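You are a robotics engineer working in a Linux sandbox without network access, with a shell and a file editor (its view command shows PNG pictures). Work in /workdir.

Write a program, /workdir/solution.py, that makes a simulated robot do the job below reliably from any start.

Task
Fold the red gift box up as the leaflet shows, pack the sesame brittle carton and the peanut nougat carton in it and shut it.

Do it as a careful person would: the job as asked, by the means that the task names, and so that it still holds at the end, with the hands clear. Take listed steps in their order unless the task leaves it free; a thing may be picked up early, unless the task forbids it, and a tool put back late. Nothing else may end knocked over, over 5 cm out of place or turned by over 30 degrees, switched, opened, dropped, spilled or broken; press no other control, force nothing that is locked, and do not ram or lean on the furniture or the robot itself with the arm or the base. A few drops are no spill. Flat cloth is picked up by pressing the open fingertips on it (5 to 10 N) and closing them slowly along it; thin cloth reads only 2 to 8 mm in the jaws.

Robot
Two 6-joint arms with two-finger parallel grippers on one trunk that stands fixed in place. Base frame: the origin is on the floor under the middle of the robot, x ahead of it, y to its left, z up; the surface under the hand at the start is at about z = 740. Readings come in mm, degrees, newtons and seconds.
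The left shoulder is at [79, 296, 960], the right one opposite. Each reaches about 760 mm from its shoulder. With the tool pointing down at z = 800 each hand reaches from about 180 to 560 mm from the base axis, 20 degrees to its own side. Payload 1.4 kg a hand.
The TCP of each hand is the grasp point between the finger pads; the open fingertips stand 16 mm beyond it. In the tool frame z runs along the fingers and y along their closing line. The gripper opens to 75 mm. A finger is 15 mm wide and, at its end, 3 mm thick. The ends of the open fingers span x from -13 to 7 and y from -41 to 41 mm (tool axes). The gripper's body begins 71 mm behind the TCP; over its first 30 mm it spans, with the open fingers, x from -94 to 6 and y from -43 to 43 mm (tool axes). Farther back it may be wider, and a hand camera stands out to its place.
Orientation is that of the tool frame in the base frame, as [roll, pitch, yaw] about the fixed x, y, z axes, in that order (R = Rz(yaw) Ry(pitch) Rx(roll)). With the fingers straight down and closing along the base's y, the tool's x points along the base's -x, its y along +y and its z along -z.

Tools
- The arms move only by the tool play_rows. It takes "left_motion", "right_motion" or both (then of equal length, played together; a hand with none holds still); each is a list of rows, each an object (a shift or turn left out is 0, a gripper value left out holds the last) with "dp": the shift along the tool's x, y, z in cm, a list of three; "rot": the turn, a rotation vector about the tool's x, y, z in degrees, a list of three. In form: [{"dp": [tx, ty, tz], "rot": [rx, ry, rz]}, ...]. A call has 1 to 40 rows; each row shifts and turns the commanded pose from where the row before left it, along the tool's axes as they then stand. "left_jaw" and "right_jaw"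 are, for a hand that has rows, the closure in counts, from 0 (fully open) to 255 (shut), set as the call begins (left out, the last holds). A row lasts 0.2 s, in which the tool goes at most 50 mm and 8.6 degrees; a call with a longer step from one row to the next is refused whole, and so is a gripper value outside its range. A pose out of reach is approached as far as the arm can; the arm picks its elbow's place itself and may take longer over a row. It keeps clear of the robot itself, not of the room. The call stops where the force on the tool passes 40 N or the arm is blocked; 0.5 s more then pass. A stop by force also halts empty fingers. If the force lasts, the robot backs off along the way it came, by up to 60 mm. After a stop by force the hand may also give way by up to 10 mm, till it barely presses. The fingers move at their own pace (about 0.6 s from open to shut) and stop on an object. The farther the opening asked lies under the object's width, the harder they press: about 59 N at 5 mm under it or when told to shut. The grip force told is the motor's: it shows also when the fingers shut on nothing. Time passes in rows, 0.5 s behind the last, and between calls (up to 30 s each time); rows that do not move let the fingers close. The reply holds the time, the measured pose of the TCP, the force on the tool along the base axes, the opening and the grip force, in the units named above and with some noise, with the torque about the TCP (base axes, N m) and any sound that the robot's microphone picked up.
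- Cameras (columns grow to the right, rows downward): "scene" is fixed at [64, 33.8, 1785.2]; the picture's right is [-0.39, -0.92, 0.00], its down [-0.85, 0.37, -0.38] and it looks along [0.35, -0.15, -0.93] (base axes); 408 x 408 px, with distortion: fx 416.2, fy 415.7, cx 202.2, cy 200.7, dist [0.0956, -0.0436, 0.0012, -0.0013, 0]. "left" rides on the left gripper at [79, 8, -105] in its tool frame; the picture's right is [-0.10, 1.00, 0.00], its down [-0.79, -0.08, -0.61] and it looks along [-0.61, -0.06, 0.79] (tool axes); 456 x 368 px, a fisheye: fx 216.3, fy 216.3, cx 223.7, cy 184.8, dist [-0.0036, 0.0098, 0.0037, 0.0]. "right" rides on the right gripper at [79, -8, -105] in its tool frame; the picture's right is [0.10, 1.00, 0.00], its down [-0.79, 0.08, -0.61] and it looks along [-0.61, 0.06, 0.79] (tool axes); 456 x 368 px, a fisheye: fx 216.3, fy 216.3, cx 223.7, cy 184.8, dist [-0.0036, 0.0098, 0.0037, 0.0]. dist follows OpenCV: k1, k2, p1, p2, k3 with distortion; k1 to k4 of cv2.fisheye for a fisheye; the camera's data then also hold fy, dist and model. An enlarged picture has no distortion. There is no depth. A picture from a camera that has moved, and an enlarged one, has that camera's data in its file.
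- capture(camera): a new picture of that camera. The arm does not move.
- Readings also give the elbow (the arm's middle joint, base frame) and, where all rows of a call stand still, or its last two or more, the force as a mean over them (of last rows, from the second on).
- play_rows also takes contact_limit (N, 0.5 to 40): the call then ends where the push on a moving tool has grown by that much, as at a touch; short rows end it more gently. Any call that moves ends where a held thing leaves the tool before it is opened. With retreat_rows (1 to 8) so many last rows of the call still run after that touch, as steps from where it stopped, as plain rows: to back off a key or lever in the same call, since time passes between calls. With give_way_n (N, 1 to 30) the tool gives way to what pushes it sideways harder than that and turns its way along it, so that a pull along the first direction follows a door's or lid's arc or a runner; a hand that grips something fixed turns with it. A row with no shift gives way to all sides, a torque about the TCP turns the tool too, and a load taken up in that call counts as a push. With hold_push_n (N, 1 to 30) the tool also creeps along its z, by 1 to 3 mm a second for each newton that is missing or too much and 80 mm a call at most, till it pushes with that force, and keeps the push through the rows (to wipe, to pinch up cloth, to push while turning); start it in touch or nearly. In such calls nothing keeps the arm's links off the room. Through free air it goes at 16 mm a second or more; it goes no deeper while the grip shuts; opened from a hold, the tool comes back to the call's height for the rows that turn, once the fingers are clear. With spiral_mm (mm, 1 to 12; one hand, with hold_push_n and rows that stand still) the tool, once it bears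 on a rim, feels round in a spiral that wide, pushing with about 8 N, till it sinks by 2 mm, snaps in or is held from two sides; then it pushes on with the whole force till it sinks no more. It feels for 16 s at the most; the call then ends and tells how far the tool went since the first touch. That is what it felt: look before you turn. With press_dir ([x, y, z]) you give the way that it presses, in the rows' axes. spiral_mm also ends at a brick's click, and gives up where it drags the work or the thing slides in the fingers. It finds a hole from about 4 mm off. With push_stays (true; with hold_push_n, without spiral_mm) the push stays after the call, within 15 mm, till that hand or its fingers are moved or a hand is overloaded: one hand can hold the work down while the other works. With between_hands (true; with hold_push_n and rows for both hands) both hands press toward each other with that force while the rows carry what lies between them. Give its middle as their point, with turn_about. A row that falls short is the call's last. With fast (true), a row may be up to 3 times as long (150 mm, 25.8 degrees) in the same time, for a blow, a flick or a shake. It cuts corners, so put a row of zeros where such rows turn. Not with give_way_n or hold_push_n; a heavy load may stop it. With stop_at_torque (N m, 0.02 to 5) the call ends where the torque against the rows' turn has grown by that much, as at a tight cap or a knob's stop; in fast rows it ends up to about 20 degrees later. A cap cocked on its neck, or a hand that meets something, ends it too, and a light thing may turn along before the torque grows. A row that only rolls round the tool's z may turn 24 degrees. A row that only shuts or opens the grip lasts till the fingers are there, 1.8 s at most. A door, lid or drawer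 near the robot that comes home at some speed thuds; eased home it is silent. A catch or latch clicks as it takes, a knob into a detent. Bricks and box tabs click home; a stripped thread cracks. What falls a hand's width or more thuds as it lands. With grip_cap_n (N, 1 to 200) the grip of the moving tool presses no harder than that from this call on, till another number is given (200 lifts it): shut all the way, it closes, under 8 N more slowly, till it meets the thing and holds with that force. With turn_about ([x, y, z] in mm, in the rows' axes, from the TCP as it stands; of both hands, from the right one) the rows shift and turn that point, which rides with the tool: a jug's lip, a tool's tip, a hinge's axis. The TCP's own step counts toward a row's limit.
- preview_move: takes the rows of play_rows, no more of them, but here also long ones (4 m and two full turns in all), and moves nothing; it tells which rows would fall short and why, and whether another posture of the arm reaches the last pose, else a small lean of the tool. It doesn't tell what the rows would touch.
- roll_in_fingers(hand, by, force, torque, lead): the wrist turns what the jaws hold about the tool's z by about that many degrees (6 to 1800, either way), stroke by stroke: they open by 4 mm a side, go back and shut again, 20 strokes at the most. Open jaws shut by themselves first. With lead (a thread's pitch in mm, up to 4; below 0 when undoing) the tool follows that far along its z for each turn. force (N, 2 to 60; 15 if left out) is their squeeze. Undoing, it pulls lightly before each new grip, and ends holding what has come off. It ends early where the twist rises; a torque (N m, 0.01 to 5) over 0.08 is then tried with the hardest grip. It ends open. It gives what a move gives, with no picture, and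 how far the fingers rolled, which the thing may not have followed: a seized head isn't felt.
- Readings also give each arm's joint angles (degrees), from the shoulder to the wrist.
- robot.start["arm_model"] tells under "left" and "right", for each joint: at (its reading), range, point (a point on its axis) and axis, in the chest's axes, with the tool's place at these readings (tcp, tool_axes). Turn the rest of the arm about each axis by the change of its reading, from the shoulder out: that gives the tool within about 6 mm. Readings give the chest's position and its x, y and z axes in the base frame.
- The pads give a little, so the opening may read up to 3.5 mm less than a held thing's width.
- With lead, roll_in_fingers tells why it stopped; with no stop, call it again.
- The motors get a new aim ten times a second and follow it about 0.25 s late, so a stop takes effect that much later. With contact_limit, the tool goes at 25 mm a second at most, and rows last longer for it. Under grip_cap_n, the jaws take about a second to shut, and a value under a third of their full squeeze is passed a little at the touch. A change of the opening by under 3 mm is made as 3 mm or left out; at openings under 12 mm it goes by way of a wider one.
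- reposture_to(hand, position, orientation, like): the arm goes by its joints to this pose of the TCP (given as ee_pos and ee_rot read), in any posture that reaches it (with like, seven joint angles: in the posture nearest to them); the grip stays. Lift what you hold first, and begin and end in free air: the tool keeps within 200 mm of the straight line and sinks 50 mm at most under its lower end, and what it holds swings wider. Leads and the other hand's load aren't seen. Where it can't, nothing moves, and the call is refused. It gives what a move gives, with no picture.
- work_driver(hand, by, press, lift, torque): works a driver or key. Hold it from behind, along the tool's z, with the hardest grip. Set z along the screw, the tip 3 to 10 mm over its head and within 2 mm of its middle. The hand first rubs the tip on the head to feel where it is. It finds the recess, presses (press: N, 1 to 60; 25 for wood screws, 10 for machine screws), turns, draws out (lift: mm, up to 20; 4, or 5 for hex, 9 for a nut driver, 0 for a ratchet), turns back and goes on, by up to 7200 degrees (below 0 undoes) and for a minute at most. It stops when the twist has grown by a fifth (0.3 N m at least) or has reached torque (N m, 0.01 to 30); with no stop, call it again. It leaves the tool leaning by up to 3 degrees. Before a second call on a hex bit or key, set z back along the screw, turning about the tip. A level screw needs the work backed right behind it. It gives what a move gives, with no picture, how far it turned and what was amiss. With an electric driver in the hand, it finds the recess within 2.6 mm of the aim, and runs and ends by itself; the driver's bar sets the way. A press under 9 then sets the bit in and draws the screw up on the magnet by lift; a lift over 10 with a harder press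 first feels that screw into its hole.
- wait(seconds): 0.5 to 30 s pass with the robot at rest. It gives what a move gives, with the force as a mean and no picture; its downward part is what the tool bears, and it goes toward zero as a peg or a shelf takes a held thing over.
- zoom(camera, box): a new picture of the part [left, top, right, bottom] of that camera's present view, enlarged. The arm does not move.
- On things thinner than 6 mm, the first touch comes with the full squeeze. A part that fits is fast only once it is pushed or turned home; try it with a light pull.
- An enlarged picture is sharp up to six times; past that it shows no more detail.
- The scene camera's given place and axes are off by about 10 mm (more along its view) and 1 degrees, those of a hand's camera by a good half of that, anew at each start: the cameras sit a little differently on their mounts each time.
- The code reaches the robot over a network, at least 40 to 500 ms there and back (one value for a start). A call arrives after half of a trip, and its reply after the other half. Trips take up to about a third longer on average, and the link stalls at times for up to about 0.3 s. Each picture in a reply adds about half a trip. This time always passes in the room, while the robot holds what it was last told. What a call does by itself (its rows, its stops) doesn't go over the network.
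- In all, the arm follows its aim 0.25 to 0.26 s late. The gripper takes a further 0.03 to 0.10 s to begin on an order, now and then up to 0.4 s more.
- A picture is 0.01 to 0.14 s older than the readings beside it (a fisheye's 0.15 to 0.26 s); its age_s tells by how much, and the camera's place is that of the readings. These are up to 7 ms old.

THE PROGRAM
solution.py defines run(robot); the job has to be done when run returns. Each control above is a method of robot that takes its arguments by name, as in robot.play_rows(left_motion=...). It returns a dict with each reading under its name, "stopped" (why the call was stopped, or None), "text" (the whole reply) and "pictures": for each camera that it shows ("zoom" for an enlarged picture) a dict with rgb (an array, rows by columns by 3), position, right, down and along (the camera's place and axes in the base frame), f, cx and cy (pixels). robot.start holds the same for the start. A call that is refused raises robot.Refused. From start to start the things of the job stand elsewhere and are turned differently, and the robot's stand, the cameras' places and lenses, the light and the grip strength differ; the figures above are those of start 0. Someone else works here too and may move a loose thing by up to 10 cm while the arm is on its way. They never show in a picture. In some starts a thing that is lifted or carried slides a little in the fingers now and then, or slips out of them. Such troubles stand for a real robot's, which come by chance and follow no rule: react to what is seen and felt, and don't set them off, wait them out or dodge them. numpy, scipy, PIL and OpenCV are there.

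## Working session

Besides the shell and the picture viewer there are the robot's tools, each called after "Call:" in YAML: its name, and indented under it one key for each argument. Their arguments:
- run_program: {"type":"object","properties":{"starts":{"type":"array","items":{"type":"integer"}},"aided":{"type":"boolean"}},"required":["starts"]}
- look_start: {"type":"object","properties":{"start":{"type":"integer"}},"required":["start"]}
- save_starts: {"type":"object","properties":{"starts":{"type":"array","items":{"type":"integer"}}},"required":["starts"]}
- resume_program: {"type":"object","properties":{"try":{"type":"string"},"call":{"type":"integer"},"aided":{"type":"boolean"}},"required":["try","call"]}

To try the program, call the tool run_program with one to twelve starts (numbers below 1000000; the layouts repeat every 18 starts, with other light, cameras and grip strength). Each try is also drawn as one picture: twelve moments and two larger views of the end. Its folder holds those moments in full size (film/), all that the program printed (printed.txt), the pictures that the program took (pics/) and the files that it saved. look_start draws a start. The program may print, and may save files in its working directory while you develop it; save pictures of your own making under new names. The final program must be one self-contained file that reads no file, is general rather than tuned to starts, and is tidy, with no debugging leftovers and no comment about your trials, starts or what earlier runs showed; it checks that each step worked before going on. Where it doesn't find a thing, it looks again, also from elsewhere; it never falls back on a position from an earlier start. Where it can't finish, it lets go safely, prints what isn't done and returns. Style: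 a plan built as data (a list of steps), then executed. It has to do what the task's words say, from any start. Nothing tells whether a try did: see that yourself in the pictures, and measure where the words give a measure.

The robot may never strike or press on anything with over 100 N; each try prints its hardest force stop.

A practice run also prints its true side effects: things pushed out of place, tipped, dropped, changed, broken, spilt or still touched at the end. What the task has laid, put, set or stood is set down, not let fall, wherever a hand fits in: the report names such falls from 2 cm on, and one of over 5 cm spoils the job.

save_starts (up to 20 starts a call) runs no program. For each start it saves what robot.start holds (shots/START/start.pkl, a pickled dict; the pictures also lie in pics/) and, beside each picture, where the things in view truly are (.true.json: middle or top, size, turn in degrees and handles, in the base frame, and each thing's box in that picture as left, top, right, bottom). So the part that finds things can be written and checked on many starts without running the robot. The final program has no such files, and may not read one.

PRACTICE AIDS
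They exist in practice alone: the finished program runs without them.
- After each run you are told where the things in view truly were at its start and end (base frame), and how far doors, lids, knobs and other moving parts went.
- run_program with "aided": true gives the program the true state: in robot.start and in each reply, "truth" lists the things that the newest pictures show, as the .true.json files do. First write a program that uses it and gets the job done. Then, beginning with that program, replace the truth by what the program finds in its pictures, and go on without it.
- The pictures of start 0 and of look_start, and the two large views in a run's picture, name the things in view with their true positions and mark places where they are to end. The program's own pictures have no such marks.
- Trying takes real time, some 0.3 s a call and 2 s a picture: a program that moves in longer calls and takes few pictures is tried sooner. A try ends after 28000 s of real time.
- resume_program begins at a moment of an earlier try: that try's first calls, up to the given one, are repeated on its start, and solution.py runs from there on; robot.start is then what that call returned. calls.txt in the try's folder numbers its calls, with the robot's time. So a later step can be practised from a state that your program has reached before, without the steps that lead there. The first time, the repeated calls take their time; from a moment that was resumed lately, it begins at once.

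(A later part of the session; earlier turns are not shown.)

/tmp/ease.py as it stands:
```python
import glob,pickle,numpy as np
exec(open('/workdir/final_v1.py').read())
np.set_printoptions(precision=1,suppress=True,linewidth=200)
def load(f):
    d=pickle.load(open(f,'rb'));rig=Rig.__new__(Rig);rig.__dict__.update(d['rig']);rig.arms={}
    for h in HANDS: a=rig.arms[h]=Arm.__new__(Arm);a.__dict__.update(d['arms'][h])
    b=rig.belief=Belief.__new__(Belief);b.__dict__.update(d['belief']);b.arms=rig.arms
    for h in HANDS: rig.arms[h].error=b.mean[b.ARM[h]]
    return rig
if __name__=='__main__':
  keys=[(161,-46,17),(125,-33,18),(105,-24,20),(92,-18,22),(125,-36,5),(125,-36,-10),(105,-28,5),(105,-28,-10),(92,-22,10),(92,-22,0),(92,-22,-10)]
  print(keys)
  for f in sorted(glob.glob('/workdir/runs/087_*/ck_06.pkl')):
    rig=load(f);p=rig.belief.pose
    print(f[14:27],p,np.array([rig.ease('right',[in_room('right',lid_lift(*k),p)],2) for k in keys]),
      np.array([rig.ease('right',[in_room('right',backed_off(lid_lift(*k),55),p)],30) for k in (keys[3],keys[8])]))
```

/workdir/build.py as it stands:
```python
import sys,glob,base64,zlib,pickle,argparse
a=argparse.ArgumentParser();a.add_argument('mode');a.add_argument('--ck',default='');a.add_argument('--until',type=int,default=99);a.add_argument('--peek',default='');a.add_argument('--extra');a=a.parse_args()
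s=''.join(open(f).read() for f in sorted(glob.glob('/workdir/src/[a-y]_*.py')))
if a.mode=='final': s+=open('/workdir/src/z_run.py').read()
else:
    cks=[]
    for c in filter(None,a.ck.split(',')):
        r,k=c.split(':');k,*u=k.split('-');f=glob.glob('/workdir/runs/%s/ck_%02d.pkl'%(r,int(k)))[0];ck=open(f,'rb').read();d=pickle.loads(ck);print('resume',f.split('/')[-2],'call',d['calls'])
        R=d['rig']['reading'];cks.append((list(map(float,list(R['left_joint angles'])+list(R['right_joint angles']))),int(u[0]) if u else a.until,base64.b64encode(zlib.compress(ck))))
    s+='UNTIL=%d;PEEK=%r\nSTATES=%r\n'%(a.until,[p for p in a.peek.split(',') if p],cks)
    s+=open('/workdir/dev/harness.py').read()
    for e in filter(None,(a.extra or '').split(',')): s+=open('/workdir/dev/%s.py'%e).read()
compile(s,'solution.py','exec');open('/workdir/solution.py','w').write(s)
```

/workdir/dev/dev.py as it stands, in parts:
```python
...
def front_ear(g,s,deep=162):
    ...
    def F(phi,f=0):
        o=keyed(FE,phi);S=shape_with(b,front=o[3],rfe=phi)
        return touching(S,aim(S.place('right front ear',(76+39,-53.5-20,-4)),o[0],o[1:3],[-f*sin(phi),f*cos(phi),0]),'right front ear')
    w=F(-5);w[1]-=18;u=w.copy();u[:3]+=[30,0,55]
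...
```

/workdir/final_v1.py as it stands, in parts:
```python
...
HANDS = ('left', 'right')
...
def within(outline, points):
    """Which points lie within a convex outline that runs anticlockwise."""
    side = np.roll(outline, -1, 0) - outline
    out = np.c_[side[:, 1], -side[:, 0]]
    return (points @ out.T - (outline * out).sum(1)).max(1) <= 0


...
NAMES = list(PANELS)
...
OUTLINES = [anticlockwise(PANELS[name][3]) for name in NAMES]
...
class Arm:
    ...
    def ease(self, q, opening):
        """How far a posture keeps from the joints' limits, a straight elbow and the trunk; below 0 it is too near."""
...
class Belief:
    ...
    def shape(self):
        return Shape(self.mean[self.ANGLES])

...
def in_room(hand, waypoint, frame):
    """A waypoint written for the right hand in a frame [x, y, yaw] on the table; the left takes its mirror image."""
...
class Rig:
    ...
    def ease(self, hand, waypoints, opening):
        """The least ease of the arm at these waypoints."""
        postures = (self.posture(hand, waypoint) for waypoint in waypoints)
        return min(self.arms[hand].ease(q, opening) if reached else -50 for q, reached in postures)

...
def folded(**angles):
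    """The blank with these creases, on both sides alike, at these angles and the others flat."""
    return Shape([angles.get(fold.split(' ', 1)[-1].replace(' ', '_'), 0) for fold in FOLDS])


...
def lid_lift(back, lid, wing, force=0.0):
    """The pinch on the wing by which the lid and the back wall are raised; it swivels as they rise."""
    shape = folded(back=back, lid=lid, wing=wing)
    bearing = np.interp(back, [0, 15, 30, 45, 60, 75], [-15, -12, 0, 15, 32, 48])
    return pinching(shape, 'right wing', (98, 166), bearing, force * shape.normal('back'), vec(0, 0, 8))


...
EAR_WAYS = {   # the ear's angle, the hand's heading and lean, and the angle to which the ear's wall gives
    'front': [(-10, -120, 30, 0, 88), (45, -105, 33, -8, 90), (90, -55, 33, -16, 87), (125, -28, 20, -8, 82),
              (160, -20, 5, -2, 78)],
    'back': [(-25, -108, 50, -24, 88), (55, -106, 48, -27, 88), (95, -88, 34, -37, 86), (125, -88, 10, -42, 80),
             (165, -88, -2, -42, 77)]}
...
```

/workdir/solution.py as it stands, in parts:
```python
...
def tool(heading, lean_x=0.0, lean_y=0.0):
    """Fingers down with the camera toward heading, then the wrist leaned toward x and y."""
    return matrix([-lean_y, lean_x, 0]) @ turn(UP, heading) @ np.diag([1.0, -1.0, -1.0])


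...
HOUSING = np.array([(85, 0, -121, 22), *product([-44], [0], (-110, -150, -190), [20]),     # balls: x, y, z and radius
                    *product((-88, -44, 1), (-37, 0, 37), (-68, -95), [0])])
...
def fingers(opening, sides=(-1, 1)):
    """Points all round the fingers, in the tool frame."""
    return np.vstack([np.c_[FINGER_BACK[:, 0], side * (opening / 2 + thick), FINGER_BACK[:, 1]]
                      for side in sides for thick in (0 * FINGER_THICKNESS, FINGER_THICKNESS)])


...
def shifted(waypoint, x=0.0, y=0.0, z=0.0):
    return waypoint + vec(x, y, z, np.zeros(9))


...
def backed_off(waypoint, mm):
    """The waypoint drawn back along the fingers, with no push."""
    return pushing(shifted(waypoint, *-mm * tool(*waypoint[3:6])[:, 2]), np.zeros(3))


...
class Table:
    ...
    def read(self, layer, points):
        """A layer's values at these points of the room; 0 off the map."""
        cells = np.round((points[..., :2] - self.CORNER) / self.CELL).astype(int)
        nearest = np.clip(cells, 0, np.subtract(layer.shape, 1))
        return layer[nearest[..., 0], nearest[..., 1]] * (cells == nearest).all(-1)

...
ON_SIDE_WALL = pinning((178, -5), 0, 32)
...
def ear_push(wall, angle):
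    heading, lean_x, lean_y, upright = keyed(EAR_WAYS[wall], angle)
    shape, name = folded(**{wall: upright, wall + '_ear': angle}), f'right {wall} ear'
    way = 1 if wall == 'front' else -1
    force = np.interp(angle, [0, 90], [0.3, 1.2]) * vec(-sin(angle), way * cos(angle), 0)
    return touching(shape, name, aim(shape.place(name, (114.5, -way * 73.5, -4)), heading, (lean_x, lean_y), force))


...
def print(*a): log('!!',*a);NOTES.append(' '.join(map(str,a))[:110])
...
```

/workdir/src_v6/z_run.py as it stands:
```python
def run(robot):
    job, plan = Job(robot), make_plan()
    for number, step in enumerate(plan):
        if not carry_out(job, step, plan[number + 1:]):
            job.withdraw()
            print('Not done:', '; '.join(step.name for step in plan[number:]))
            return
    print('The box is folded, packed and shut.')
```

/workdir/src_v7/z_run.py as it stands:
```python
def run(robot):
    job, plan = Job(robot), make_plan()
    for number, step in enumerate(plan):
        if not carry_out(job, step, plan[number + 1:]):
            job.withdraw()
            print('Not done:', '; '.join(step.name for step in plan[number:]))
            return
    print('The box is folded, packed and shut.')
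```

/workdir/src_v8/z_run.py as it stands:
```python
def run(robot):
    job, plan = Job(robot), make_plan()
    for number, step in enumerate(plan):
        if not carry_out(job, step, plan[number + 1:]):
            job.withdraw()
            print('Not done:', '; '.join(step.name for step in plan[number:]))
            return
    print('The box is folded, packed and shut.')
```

```bash
cd /workdir; python3 build.py final >/dev/null; cp solution.py /tmp/cur.py; cat > /tmp/zone.py <<'E'
import glob,pickle,numpy as np
exec(open('/tmp/cur.py').read())
np.set_printoptions(precision=0,suppress=True,linewidth=200)
def parts(w,opening=0):
    rot=tool(*w[3:6]); pts=np.vstack([HOUSING[:,:3],fingers(opening)[::6]])
    return (pts-w[9:])@rot.T+w[:3]
b=backed_off(shifted(ear_push('back',-25),y=20),0)
for name,w in [('behind',b),('over',shifted(b,50,-5,45))]+[(a,ear_push('back',a)) for a in (-25,20,55,95)]+[('pin',ON_SIDE_WALL)]:
    p=parts(w); low=p[p[:,2]<110]
    print(name,w[:6]); 
    h=parts(w)[:len(HOUSING)]
    print('   housing',[tuple(np.round(x).astype(int).tolist()) for x in h if x[2]<110])
    f=p[len(HOUSING):]; print('   finger max x,y',f[np.argmax(f[:,0])],f[np.argmax(f[:,1])],f[np.argmax(f[:,0]+f[:,1])])
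d=pickle.load(open('/workdir/runs/094_start3003/ck_09.pkl','rb')); print(d.keys()); print({k:type(v) for k,v in d.get('job',{}).items()})
E
python3 /tmp/zone.py
```

```text
behind [ 101.  111.   20. -108.   50.  -24.]
   housing [(173, -16, 88), (211, 108, 96), (217, 159, 47), (237, 149, 62), (196, 163, 77), (216, 154, 92), (175, 168, 107), (201, 118, 42), (221, 108, 57), (180, 123, 72), (200, 113, 87), (159, 127, 102), (185, 76, 37), (205, 67, 52), (164, 81, 67), (184, 71, 82), (143, 85, 97)]
   finger max x,y [195. 167.  50.] [171. 172.  84.] [195. 167.  50.]
over [ 151.  106.   65. -108.   50.  -24.]
   housing [(267, 154, 92), (287, 144, 107), (251, 113, 87), (271, 103, 102), (235, 71, 82), (255, 62, 97)]
   finger max x,y [245. 162.  95.] [221. 167. 129.] [245. 162.  95.]
-25 [ 101.   91.   20. -108.   50.  -24.]
   housing [(173, -36, 88), (211, 88, 96), (217, 139, 47), (237, 129, 62), (196, 143, 77), (216, 134, 92), (175, 148, 107), (201, 98, 42), (221, 88, 57), (180, 103, 72), (200, 93, 87), (159, 107, 102), (185, 56, 37), (205, 47, 52), (164, 61, 67), (184, 51, 82), (143, 65, 97)]
   finger max x,y [195. 147.  50.] [171. 152.  84.] [195. 147.  50.]
20 [ 115.   49.   21. -107.   49.  -26.]
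   housing [(184, -80, 86), (223, 43, 100), (230, 96, 53), (250, 85, 68), (209, 99, 83), (228, 89, 98), (214, 55, 46), (234, 45, 61), (193, 59, 76), (212, 48, 91), (171, 62, 106), (198, 14, 39), (218, 4, 54), (176, 17, 69), (196, 7, 84), (155, 21, 99)]
   finger max x,y [208. 104.  55.] [183. 108.  90.] [208. 104.  55.]
55 [ 104.   27.   22. -106.   48.  -27.]
   housing [(171, -105, 84), (210, 17, 102), (218, 71, 57), (237, 60, 73), (196, 74, 87), (215, 63, 102), (202, 31, 49), (221, 20, 64), (180, 34, 78), (199, 23, 94), (158, 36, 108), (186, -10, 40), (205, -21, 56), (164, -7, 70), (183, -18, 85), (141, -5, 99)]
   finger max x,y [196.  80.  60.] [170.  83.  93.] [196.  80.  60.]
95 [ 76.  16.  23. -88.  34. -37.]
   housing [(135, -128, 62), (158, 12, 85), (172, -3, 102), (127, 5, 103), (151, -24, 59), (165, -39, 76), (120, -31, 77), (134, -47, 94), (89, -39, 96)]
   finger max x,y [142.  54. 107.] [142.  54. 107.] [142.  54. 107.]
pin [178.  -5.   1.   0.  32.   0.]
   housing [(318, -5, 75), (180, 32, 99), (180, -5, 99), (180, -42, 99), (218, 32, 75), (233, 32, 98), (218, -5, 75), (233, -5, 98), (218, -42, 75), (233, -42, 98)]
   finger max x,y [220.  -5.  67.] [209.  18.  72.] [217.  18.  62.]
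dict_keys(['step', 'calls', 'rig', 'belief', 'arms', 'job', 'table'])
{'cartons': <class 'dict'>, 'packed': <class 'dict'>, 'carried': <class 'NoneType'>, 'unfinished': <class 'collections.Counter'>, 'loose': <class 'list'>, 'moved': <class 'numpy.float64'>, 'arms_known': <class 'bool'>, 'clicks_before': <class 'dict'>}
```

```bash
cd /workdir; cat > /tmp/zone2.py <<'E'
import glob,pickle,numpy as np
src=open('/tmp/ease.py').read().replace('/workdir/final_v1.py','/tmp/cur.py').split("if __name__")[0]
exec(src)
np.set_printoptions(precision=0,suppress=True,linewidth=200)
from scipy.spatial import cKDTree
def dense(shape,names):
    out=[]
    for n in names:
        i=NAMES.index(n);o=OUTLINES[i];lo,hi=o[:,:2].min(0),o[:,:2].max(0)
        g=np.array([(x,y) for x in np.arange(lo[0],hi[0]+1,2) for y in np.arange(lo[1],hi[1]+1,2)]);g=g[within(o,g)]
        out.append(np.c_[g,np.zeros(len(g))]@shape.rot[i].T+shape.shift[i])
    return np.vstack(out)
states=[folded(back=b,lid=l,wing=w,front=82) for b,l in((88,-20),(78,-20),(88,-10),(88,-28)) for w in (0,15,28)]
wing=cKDTree(np.vstack([dense(s,['right wing','lid','tuck']) for s in states]))
front=cKDTree(dense(states[0],['right front ear','front']))
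body=np.array([(x,y,z) for x in np.linspace(-88,1,10) for y in np.linspace(-37,37,8) for z in (-68,-80,-95)])
def report(keys,back=20):
    EAR_WAYS['back']=keys
    b=backed_off(shifted(ear_push('back',-25),y=back),0)
    ws=[('over',shifted(b,50,-5,45)),('behind',b)]+[(a,ear_push('back',a)) for a in np.linspace(-25,112,7).round()]
    rigs=[load(f) for f in sorted(glob.glob('/workdir/runs/087_*/ck_08.pkl'))]
    print(keys)
    for n,w in ws:
        rot=tool(*w[3:6]);P=lambda p:(p-w[9:])@rot.T+w[:3]
        pts=P(np.vstack([body,fingers(0)]));cam=P(HOUSING[:1,:3])[0]
        low=pts[pts[:,2]<70]
        e=[min(r.ease(h,[in_room(h,w,r.belief.pose)],0) for r in rigs) for h in HANDS]
        print(f'  {n!s:7}',w[:3],'farthest low',low[np.argmax(low[:,1])] if len(low) else None,'body min z',P(body)[:,2].min().round(),'cam',cam,'wing gap',wing.query(pts)[0].min().round(),'front gap',min(front.query(pts)[0].min(),front.query(cam)[0]-22).round(),'ease',np.array(e))
old=list(EAR_WAYS['back'])
report(old)
report([(-25,-104,45,-38,88),(55,-104,45,-32,88)]+old[2:])
report([(-25,-98,44,-42,88),(55,-102,45,-33,88)]+old[2:])
E
python3 /tmp/zone2.py
```

```text
[(-25, -108, 50, -24, 88), (55, -106, 48, -27, 88), (95, -88, 34, -37, 86), (125, -88, 10, -42, 80), (165, -88, -2, -42, 77)]Traceback (most recent call last):
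  File "/tmp/zone2.py", line 30, in <module>
    report(old)
    ~~~~~~^^^^^
  File "/tmp/zone2.py", line 28, in report
    print(f'  {n!s:7}',w[:3],'farthest low',low[np.argmax(low[:,1])] if len(low) else None,'body min z',P(body)[:,2].min().round(),'cam',cam,'wing gap',wing.query(pts)[0].min().round(),'front gap',min(front.query(pts)[0].min(),front.query(cam)[0]-22).round(),'ease',np.array(e))
                                                                                                                                                                                                     ^^^^^^^^^^^^^^^^^^^^^^^^^^^^^^^^^^^^^^^^^^^^^^^^^^^^^^^^^^^
AttributeError: 'float' object has no attribute 'round'
```

```bash
cd /workdir; sed -i "s/min(front.query(pts)\[0\].min(),front.query(cam)\[0\]-22).round()/round(min(front.query(pts)[0].min(),front.query(cam)[0]-22))/" /tmp/zone2.py; python3 /tmp/zone2.py
```

```text
[(-25, -108, 50, -24, 88), (55, -106, 48, -27, 88), (95, -88, 34, -37, 86), (125, -88, 10, -42, 80), (165, -88, -2, -42, 77)]
  over    [151. 106.  65.] farthest low [170. 114.  70.] body min z 82.0 cam [223. -21. 133.] wing gap 42.0 front gap 119 ease [33. 32.]
  behind  [101. 111.  20.] farthest low [183. 172.  67.] body min z 37.0 cam [173. -16.  88.] wing gap 25.0 front gap 59 ease [37. 36.]
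  -25.0   [101.  91.  20.] farthest low [183. 152.  67.] body min z 37.0 cam [173. -36.  88.] wing gap 25.0 front gap 50 ease [38. 36.]
  -2.0    [114.  70.  20.] farthest low [195. 129.  70.] body min z 38.0 cam [184. -59.  87.] wing gap 40.0 front gap 54 ease [38. 36.]
  21.0    [115.  49.  21.] farthest low [208. 105.  56.] body min z 39.0 cam [184. -81.  86.] wing gap 48.0 front gap 56 ease [35. 37.]
  44.0    [108.  32.  22.] farthest low [201.  88.  59.] body min z 40.0 cam [177. -99.  85.] wing gap 46.0 front gap 57 ease [30. 33.]
  66.0    [97. 22. 22.] farthest low [177.  64.  69.] body min z 45.0 cam [ 161. -115.   78.] wing gap 31.0 front gap 53 ease [24. 28.]
  89.0    [81. 16. 23.] farthest low [126.  31.  69.] body min z 56.0 cam [ 140. -127.   65.] wing gap 3.0 front gap 39 ease [18. 22.]
  112.0   [65. 19. 25.] farthest low [89. 24. 70.] body min z 74.0 cam [ 102. -131.   69.] wing gap 1.0 front gap 36 ease [16. 21.]
[(-25, -104, 45, -38, 88), (55, -104, 45, -32, 88), (95, -88, 34, -37, 86), (125, -88, 10, -42, 80), (165, -88, -2, -42, 77)]
  over    [146. 117.  64.] farthest low [160. 122.  70.] body min z 79.0 cam [202. -29. 103.] wing gap 41.0 front gap 82 ease [41. 41.]
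  behind  [ 96. 122.  19.] farthest low [187. 160.  70.] body min z 34.0 cam [152. -24.  58.] wing gap 11.0 front gap 27 ease [34. 41.]
  -25.0   [ 96. 102.  19.] farthest low [187. 140.  70.] body min z 34.0 cam [152. -44.  58.] wing gap 15.0 front gap 15 ease [30. 37.]
  -2.0    [114.  77.  20.] farthest low [204. 116.  70.] body min z 36.0 cam [171. -67.  63.] wing gap 36.0 front gap 30 ease [31. 36.]
  21.0    [116.  51.  21.] farthest low [206.  93.  70.] body min z 39.0 cam [175. -91.  68.] wing gap 46.0 front gap 43 ease [28. 31.]
  44.0    [109.  33.  22.] farthest low [198.  77.  69.] body min z 41.0 cam [ 169. -108.   73.] wing gap 43.0 front gap 51 ease [25. 28.]
  66.0    [97. 22. 22.] farthest low [167.  49.  69.] body min z 46.0 cam [ 157. -119.   71.] wing gap 28.0 front gap 49 ease [22. 25.]
  89.0    [81. 16. 23.] farthest low [126.  30.  70.] body min z 56.0 cam [ 140. -128.   64.] wing gap 3.0 front gap 38 ease [17. 22.]
  112.0   [65. 19. 25.] farthest low [89. 24. 70.] body min z 74.0 cam [ 102. -131.   69.] wing gap 1.0 front gap 36 ease [16. 21.]
[(-25, -98, 44, -42, 88), (55, -102, 45, -33, 88), (95, -88, 34, -37, 86), (125, -88, 10, -42, 80), (165, -88, -2, -42, 77)]
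  over    [144. 123.  64.] farthest low [147. 127.  64.] body min z 79.0 cam [200. -26.  88.] wing gap 40.0 front gap 74 ease [39. 42.]
  behind  [ 94. 128.  19.] farthest low [168. 148.  69.] body min z 34.0 cam [150. -21.  43.] wing gap 8.0 front gap 25 ease [28. 35.]
  -25.0   [ 94. 108.  19.] farthest low [168. 128.  69.] body min z 34.0 cam [150. -41.  43.] wing gap 12.0 front gap 11 ease [24. 32.]
  -2.0    [114.  78.  20.] farthest low [190. 103.  69.] body min z 36.0 cam [172. -68.  51.] wing gap 35.0 front gap 28 ease [25. 32.]
  21.0    [116.  52.  21.] farthest low [195.  82.  70.] body min z 38.0 cam [176. -93.  59.] wing gap 44.0 front gap 42 ease [26. 29.]
  44.0    [109.  33.  22.] farthest low [190.  69.  70.] body min z 40.0 cam [ 170. -109.   67.] wing gap 41.0 front gap 50 ease [24. 27.]
  66.0    [97. 22. 22.] farthest low [165.  48.  70.] body min z 46.0 cam [ 158. -120.   68.] wing gap 27.0 front gap 49 ease [21. 25.]
  89.0    [81. 16. 23.] farthest low [125.  30.  70.] body min z 56.0 cam [ 140. -128.   63.] wing gap 2.0 front gap 38 ease [17. 22.]
  112.0   [65. 19. 25.] farthest low [89. 24. 70.] body min z 74.0 cam [ 102. -131.   69.] wing gap 1.0 front gap 36 ease [16. 21.]
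```

```bash
cd /workdir; for d in runs/094_start*; do echo "== $d: $(grep -B1 'STEP 6' $d/log.txt | head -3 | grep look | tail -1 | cut -c1-200)"; grep -B2 'STEP 6' $d/log.txt | grep look | tail -1 | cut -c60-200;  grep -B1 'STEP 15' $d/log.txt | head -1| cut -c1-200; grep '!!' $d/log.txt | cut -c1-160 | head -8; done; echo; awk '/STEP 13/,/STEP 14/' runs/094_start3006/log.txt | cut -c1-200
```

```text
== runs/094_start1011:  293  490   look  lr 0.99 [352.3  -3.4 267.6] (360 1 -92) front=21 lid=-15 lbe=-14/-13 rbe=-14/-13 rw=10/11
ront=21 lid=-15 lbe=-14/-13 rbe=-14/-13 rw=10/11
 517  915 !! MODE middle
 517  915 !! MODE middle
== runs/094_start1024:  315  568   look  lr 0.97 [341.8  -3.1 269. ] (351 -3 -91) front=22 lid=-15 lbe=-18/-17 rbe=-17/-17 rw=10/11
front=22 lid=-15 lbe=-18/-17 rbe=-17/-17 rw=10/11
 528 1007 !! MODE middle
 528 1007 !! MODE middle
== runs/094_start2019:  271  569   look  lr 0.98 [367.8  -4.3 268.3] (376 0 -91) front=22 back=87 lid=-15 lbe=-14/-13 rbe=-13/-13 rw=10/10
ront=22 back=87 lid=-15 lbe=-14/-13 rbe=-13/-13 rw=10/10
 495 1090   look  lr 0.88 [350.8   2.8 268.7] (359 7 -91) lid=-10 rw=9/56*
 472 1040 !! MODE unknown
 479 1062 !! the left hand was not set afresh (it found no way there; nothing moved)
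 480 1063 !! inject a move fell short (out of reach)
 558 1219 !! fold the wings: Setback('the right fingers missed the card')
 569 1235 !! again fold the wings
== runs/094_start3000: 
front=22 lid=-21 lbe=-29/-28 rbe=-19/-28* rw=12/12
 447  827   look  lr 0.92 [353.1  -3.8 266.9] (356 -2 -93) lid=-16 rw=57/53
 422  784 !! MODE known
 429  802 !! the left hand was not set afresh (it found no way there; nothing moved)
 430  803 !! inject a move fell short (out of reach)
 438  814 !! while letting go: a move fell short (out of reach)
== runs/094_start3002: 
front=21 lid=-22 lbe=-29/-28 rbe=-28/-28 rw=12/13
 428  773   look  lr 0.82 [350.6  -2.8 268.9] (346 -3 -91) lid=-15 lw=2/1 rw=13/51*
 408  733 !! MODE unknown
== runs/094_start3003: 
 front=22 lid=-19 lbe=-28/-28 rbe=-28/-28 rw=11/12
 306  638 !! fold the left back ear in: Setback('a move fell short (stopped in row 21 (left hand): the force on the tool passed its limit at 40 N (the readings 
 317  656 !! again fold the left back ear in
 321  669 !! fold the left back ear in: Setback('a move fell short (stopped in row 21 (left hand): the force on the tool passed its limit at 40 N (the readings 
 332  686 !! again fold the left back ear in
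 464  957 !! MODE known
 471  976 !! the left hand was not set afresh (it found no way there; nothing moved)
 472  978 !! inject a move fell short (out of reach)
 479  988 !! the right hand was not set afresh (it found no way there; nothing moved)
== runs/094_start3006: 
front=22 back=93 lid=-22 lbe=-30/-31 rbe=-31/-31 rw=12/12
 484  946   look  lr 0.86 [345.3   2.5 268.2] (331 0 -92) lid=-18 rw=12/54*
 397  795 !! roll the left inner wall in: Setback('the tabs did not click')
 405  806 !! again roll the left inner wall in
 461  903 !! MODE unknown
 468  922 !! the left hand was not set afresh (it found no way there; nothing moved)
 469  923 !! inject a move fell short (out of reach)
== runs/094_start3007:  303  492   look  lr 0.98 [368.   -1.2 269.7] (385 -3 -91) front=22 lid=-17 lbe=-18/-17 rbe=-18/-18 rw=11/10
front=22 lid=-17 lbe=-18/-17 rbe=-18/-18 rw=11/10
 503  880 !! MODE unknown
 510  898 !! the left hand was not set afresh (it found no way there; nothing moved)
 511  898 !! inject a move fell short (out of reach)
 518  908 !! the right hand was not set afresh (it found no way there; nothing moved)
 518  908 !! while letting go: a move fell short (out of reach)
 520  911 !! the left hand was not set afresh (it found no way there; nothing moved)
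 520  911 !! the right hand was not set afresh (it found no way there; nothing moved)
== runs/094_start3008: 
front=21 lid=-24 lbe=-32/-32 rbe=-32/-32 rw=12/12
 444  915 !! MODE middle
 444  915 !! MODE middle
== runs/094_start3009:  295  476   look  lr 0.98 [370.7  -1.1 268.5] (380 3 -91) front=22 lid=-14 lbe=-13/-13 rbe=-14/-13 rw=11/11
ront=22 lid=-14 lbe=-13/-13 rbe=-14/-13 rw=11/11
 495  860 !! MODE middle
 495  860 !! MODE middle
== runs/094_start3010: 
 front=22 lid=-20 lbe=-20/-20 rbe=-20/-20 rw=12/13
 477  866   look  lr 0.91 [355.2  -5.9 268.7] (351 -6 -91) lid=-16 rw=58/52*
 457  826 !! MODE known
== runs/094_start5005:  312  559   look  lr 0.96 [366.9  -2.1 270. ] (383 -4 -90) front=22 lid=-15 lbe=-17/-16 rbe=-17/-16 rw=10/10
front=22 lid=-15 lbe=-17/-16 rbe=-17/-16 rw=10/10
 200  334 !! again lift the front wall
 512  976 !! MODE unknown
 519  994 !! the left hand was not set afresh (it found no way there; nothing moved)
 520  995 !! inject a move fell short (out of reach)
 528 1007 !! while letting go: a move fell short (out of reach)
 530 1010 !! the left hand was not set afresh (it found no way there; nothing moved)
 530 1010 !! the right hand was not set afresh (it found no way there; nothing moved)

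 341  684 STEP 13 roll the left inner wall in
 342  687   mv pinch_front_wall:1591<lock_side_wall:1845  r[ 46 -55 100] d[ 1 -3 -4] F[ 2 -3  0] o40.0  
 343  688   mv pinch_front_wall:1592<lock_side_wall:1845  r[ 46 -55  37] d[ 0 -3 -4] F[0 0 1] o40.0  
 344  690   mv pinch:1581<pinch_front_wall:1593  r[ 46 -54  37] d[ 0 -2 -3] F[ 1 -3  1] o1.4 g59  
 345  690   look lock_side_wall:1846 l 0.71 [352.6  -2.9 271.3] (340 -5 -89) back=77/77 lid=-22 lo=47/46 li=-4/1* lfe=81/87* lbe=84 ro=48/44 rt=-0/7* rfe=82/87 rbe=85/85 rw=13/12
 345  690   look lock_side_wall:1846 l 0.82 [352.3  -3.2 271.3] (340 -5 -89) back=76/77 lid=-22 lo=79/46* li=4/1 lfe=81/87* lbe=84 ro=48/44 rt=3/7 rfe=82/87 rbe=85/85 rw=13/12
 346  696   mv straighten_back_wall:1796<lock_side_wall:1848  l[-79  32  40] d[-1 -2 -1] F[-2 -4  2] o26.0  
 347  698   mv pinch:1581<straighten_back_wall:1797  l[-79  32  40] d[ 0 -1  0] F[-1 -2  1] o1.1 g59  
 348  700   mv pinch:1586<straighten_back_wall:1797  l[-79  32  40] d[ 0 -1  0] F[-2 -2  0] o1.4 g20  
 349  703   mv straighten_back_wall:1798<lock_side_wall:1848  l[-73  23  33] d[ 1  0 -1] F[ 3  4 -1] o1.4 g20  
 350  705   mv straighten_back_wall:1799<lock_side_wall:1848  l[-73  23  33] d[ 1  0 -1] F[ 2  2 -1] o25.5  
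 351  706   mv straighten_back_wall:1800<lock_side_wall:1848  l[-73  -2  83] d[ 1  0 -1] F[ 2  2 -2] o25.5  
 352  711   mv watch:1238<straighten_back_wall:1801  l[-150  -40  150] d[1 1 2] F[2 2 0] o74.8  
 354  712   look straighten_back_wall:1802<lock_side_wall:1848 l 0.89 [355.   -3.3 271.5] (343 -4 -89 tilt 1) lid=-22 lo=93 lt=-4/1* li=2/1 lfe=81/86* lbe=84 ro=48/44 rt=3/7 rfe=82/86 rbe=85/88 rw=13/
 355  717   mv roll_over:1835<lock_side_wall:1849  l[-121  -18   93] d[-1  0 -1] F[0 0 3] o49.8  
 356  719   mv roll_over:1836<lock_side_wall:1849  l[-74 -18  84] d[ 1 -1 -2] F[-1 -2  0] o49.8  
 357  720   mv bend:1649<roll_over:1838  l[-72 -18  82] d[ 1 -3 -3] F[-1 -1  2] o49.8  
 358  721   mv bend:1649<roll_over:1838  l[-64 -19  71] d[-1 -3 -3] F[-2 -2  0] o49.8  
 359  722   mv bend:1649<roll_over:1838  l[-60 -19  59] d[-1 -1 -4] F[-1  0  0] o49.8  
 360  724   mv bend:1649<roll_over:1838  l[-61 -19  45] d[-1 -1 -2] F[-1 -2  2] o49.8  
 361  725   mv bend:1649<roll_over:1838  l[-66 -19  34] d[-1 -1 -2] F[0 0 2] o49.8  
 362  726   mv roll_over:1839<lock_side_wall:1849  l[-68 -20  20] d[-5 -5 -6] F[1 2 0] o28.6  
 363  728   mv press_tabs_home:1816<lock_side_wall:1853  l[-76 -20  20] d[ 0 -4 -6] F[ 3  1 -2] o1.1 g58  
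 364  730   mv press_tabs_home:1822<lock_side_wall:1853  l[-76 -20  14] d[ 1 -4 -1] F[ 2 -1  3] o1.7 g10  
 365  732   mv press_tabs_home:1822<lock_side_wall:1853  l[-76 -20  14] d[ 2 -4 -3] F[ 1 -2 11] o1.7 g10  
 366  734   mv press_tabs_home:1822<lock_side_wall:1853  l[-76 -20  14] d[ 2 -4 -4] F[ 1 -1 13] o1.7 g10  
 367  736   mv press_tabs_home:1822<lock_side_wall:1853  l[-76 -20  14] d[  1  -4 -10] F[ 2  0 11] o2.0 g5  
 368  739   mv press_tabs_home:1825<lock_side_wall:1853  l[-76 -20   5] d[ 3 -4  0] F[-1 -2  4] o2.0 g5  
 369  741   mv press_tabs_home:1826<lock_side_wall:1853  l[-76 -20   5] d[ 7 -2  1] F[ 1 -2  2] o15.7  
 370  742   mv lock_side_wall:1856  l[-76 -20  20] d[6 0 5] F[ 0 -1 -2] o16.0  
 371  744   mv press_tabs_home:1816<lock_side_wall:1853  l[-76 -20  20] d[2 0 4] F[1 0 0] o1.1 g59  
 372  746   mv press_tabs_home:1822<lock_side_wall:1853  l[-76 -20  24] d[2 0 0] F[1 1 0] o1.7 g12  
 373  749   mv press_tabs_home:1822<lock_side_wall:1853  l[-76 -20  24] d[ 1 -1 -1] F[2 0 8] o1.7 g12  
 374  751   mv press_tabs_home:1822<lock_side_wall:1853  l[-76 -20  24] d[ 1 -1 -2] F[ 2  1 11] o1.7 g13  
 375  752   mv press_tabs_home:1822<lock_side_wall:1853  l[-76 -20  24] d[ 1 -1 -2] F[ 0 -1 14] o1.7 g12  
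 376  754   mv press_tabs_home:1822<lock_side_wall:1853  l[-76 -20  24] d[ 1 -1 -3] F[ 1 -1 16] o1.7 g12  
 377  756   mv press_tabs_home:1822<lock_side_wall:1853  l[-76 -20  24] d[ 0 -1 -4] F[ 2 -1 18] o1.7 g12  
 378  758   mv press_tabs_home:1822<lock_side_wall:1853  l[-76 -20  24] d[-1 -2 -7] F[ 3  0 18] o1.7 g12  
 379  762   mv press_tabs_home:1825<lock_side_wall:1853  l[-76 -20  18] d[ 2 -1 -7] F[2 1 0] o1.7 g10  
 380  764   mv press_tabs_home:1826<lock_side_wall:1853  l[-76 -20  18] d[ 2 -1 -7] F[1 0 0] o15.7  
 381  765   mv lock_side_wall:1856  l[-76 -20  20] d[3 1 4] F[ 0  0 -2] o15.7  
 382  767   mv press_tabs_home:1816<lock_side_wall:1853  l[-76 -20  20] d[2 1 5] F[3 1 1] o1.1 g59  
 383  768   mv press_tabs_home:1822<lock_side_wall:1853  l[-76 -20  25] d[2 1 0] F[1 1 0] o1.7 g15  
 384  771   mv press_tabs_home:1822<lock_side_wall:1853  l[-76 -20  25] d[ 1  1 -1] F[1 1 9] o1.7 g15  
 385  773   mv press_tabs_home:1822<lock_side_wall:1853  l[-76 -20  25] d[ 0  0 -2] F[ 0 -1 14] o1.7 g15  
 386  775   mv press_tabs_home:1822<lock_side_wall:1853  l[-76 -20  25] d[ 0  0 -2] F[ 2  0 17] o1.7 g15  
 387  777   mv press_tabs_home:1822<lock_side_wall:1853  l[-76 -20  25] d[ 0  0 -3] F[ 2  0 18] o1.7 g15  
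 388  778   mv press_tabs_home:1822<lock_side_wall:1853  l[-76 -20  25] d[ 0  0 -4] F[ 1  0 20] o1.7 g15  
 389  780   mv press_tabs_home:1822<lock_side_wall:1853  l[-76 -20  25] d[-2 -2 -7] F[ 2  0 21] o1.7 g16  
 390  784   mv press_tabs_home:1825<lock_side_wall:1853  l[-76 -20  18] d[2 2 1] F[ 1 -2  3] o1.7 g15  
 391  786   mv press_tabs_home:1826<lock_side_wall:1853  l[-76 -20  18] d[1 1 0] F[ 1 -1  2] o15.7  
 392  788   mv lock_side_wall:1856  l[-76 -20  20] d[2 2 5] F[ 1  0 -1] o15.7  
 393  789   mv lock_side_wall:1857  l[-76 -40  95] d[1 1 2] F[ 0  0 -2] o39.5  
 394  790   mv free_front_wall:1596<lock_side_wall:1858  r[ 46 -54  37] d[ 0 -2 -2] F[-2  3 -1] o40.3  
 395  792   mv free_front_wall:1597<lock_side_wall:1858  r[ 46 -54 105] d[-1 -1  0] F[-1 -1  0] o40.3  
 396  794   mv watch:1238<free_front_wall:1598  r[150 -40 150] d[-1  0  1] F[-1  1 -1] o75.0  
 397  795 !! roll the left inner wall in: Setback('the tabs did not click')
 398  797   mv withdraw:1335  l[-76 -40  95] d[2 0 2] F[-1  0 -2] o49.6  
 399  798   mv withdraw:1336  l[-76 -52 144] d[ 0 -2  2] F[ 0  0 -1] o49.6  
 400  800   mv withdraw:1337  l[-76 -52 160] d[ 0 -2  3] F[ 1  1 -1] o49.6  
 401  804   mv watch:1238<find_box:1283  l[-150  -40  150] d[ 1 -1  4] F[1 3 0] o74.5 r[150 -40 150] d[ 1 -2 -3] F[-1 -1  0] o75.0  
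 405  806   look find_box:1286 lr 0.96 [357.6  -4.9 270.2] (343 -6 -90) front=86 lid=-23 lo=37/36 lt=-9/1* li=9/1* lfe=81/83 lbe=84/84 ro=47/44 rt=7/7 ri=-3/1 rfe=81/84 rbe=85/85 rw=12/12
 405  806 !! again roll the left inner wall in
 406  809   mv pinch_front_wall:1591<lock_side_wall:1845  r[ 46 -56 100] d[ 3 -3 -2] F[ 1 -3  1] o40.0  
 407  811   mv pinch_front_wall:1592<lock_side_wall:1845  r[ 46 -56  37] d[ 0 -2 -2] F[1 0 1] o40.0  
 408  813   mv pinch:1581<pinch_front_wall:1593  r[ 46 -54  37] d[ 0 -3 -2] F[ 0 -2  1] o1.4 g58  
 409  813   look lock_side_wall:1846 l 0.93 [352.2  -3.7 271. ] (338 -5 -89) lid=-23 lo=37 lt=-5/1* li=4/1 lfe=81/86* lbe=84 ro=47/44 rt=6/7 ri=-5/1* rfe=81/87* rbe=85/85 rw=13/12
 410  818   mv roll_over:1835<lock_side_wall:1849  l[-209  -18   32] d[ 1 -4 -2] F[-1 -1  2] o49.6  
 411  822   mv roll_over:1836<lock_side_wall:1849  l[-84 -18  90] d[ 0  0 -2] F[-3 -1  1] o49.6  
 412  823   mv bend:1649<roll_over:1838  l[-72 -18  82] d[ 0 -1 -1] F[-3 -2  1] o49.6  
 413  824   mv bend:1649<roll_over:1838  l[-64 -19  71] d[-1  0 -1] F[-2 -1  1] o49.6  
 414  825   mv bend:1649<roll_over:1838  l[-60 -19  59] d[-1  0 -2] F[-2 -1  1] o49.6  
 415  826   mv bend:1649<roll_over:1838  l[-61 -19  45] d[-1  0 -2] F[-2 -1  2] o49.6  
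 416  827   mv bend:1649<roll_over:1838  l[-66 -19  34] d[1 0 0] F[0 1 3] o49.8  
 417  829   mv roll_over:1839<lock_side_wall:1849  l[-68 -20  20] d[ 2 -1 -2] F[1 2 4] o25.8  
 418  831   mv press_tabs_home:1816<lock_side_wall:1853  l[-76 -20  20] d[ 2  0 -2] F[ 4  2 -2] o5.3 g59  
 419  832   mv press_tabs_home:1822<lock_side_wall:1853  l[-76 -20  18] d[2 0 0] F[ 1 -1  4] o6.2 g10  
 420  835   mv press_tabs_home:1822<lock_side_wall:1853  l[-76 -20  18] d[ 1 -1 -2] F[ 0 -2 11] o6.2 g10  
 421  837   mv press_tabs_home:1822<lock_side_wall:1853  l[-76 -20  18] d[ 1 -1 -9] F[ 2  0 10] o6.4 g6  ['heard: click, click']
 422  839   mv press_tabs_home:1825<lock_side_wall:1853  l[-76 -20   9] d[ 2 -1 -1] F[1 0 3] o6.4 g5  
 423  841   mv press_tabs_home:1826<lock_side_wall:1853  l[-76 -20   9] d[ 1 -1 -2] F[0 0 0] o24.4  
 424  843   mv lock_side_wall:1857  l[-76 -40  95] d[0 0 0] F[ 0  1 -2] o24.4  
 425  844   mv free_front_wall:1596<lock_side_wall:1858  r[ 46 -54  37] d[0 1 0] F[-1  3 -1] o39.5  
 426  846   mv free_front_wall:1597<lock_side_wall:1858  r[ 46 -54 105] d[ 0  0 -1] F[-1 -1 -2] o39.5  
 427  848   mv watch:1238<free_front_wall:1598  r[150 -40 150] d[0 1 1] F[-2  2  0] o74.5  
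 429  853   mv watch:1238  l[-150  -40  150] d[0 0 1] F[1 1 0] o75.0 r[150 -40 150] d[ 1 -3 -3] F[ 0 -1  0] o74.5  
 433  855   look  lr 0.93 [355.5  -4.2 270.8] (340 -6 -89) lid=-23 ro=45/44 rt=7/7 rfe=81/86* rbe=83/85 rw=12/12
 433  855 STEP 14 roll the right inner wall in
```

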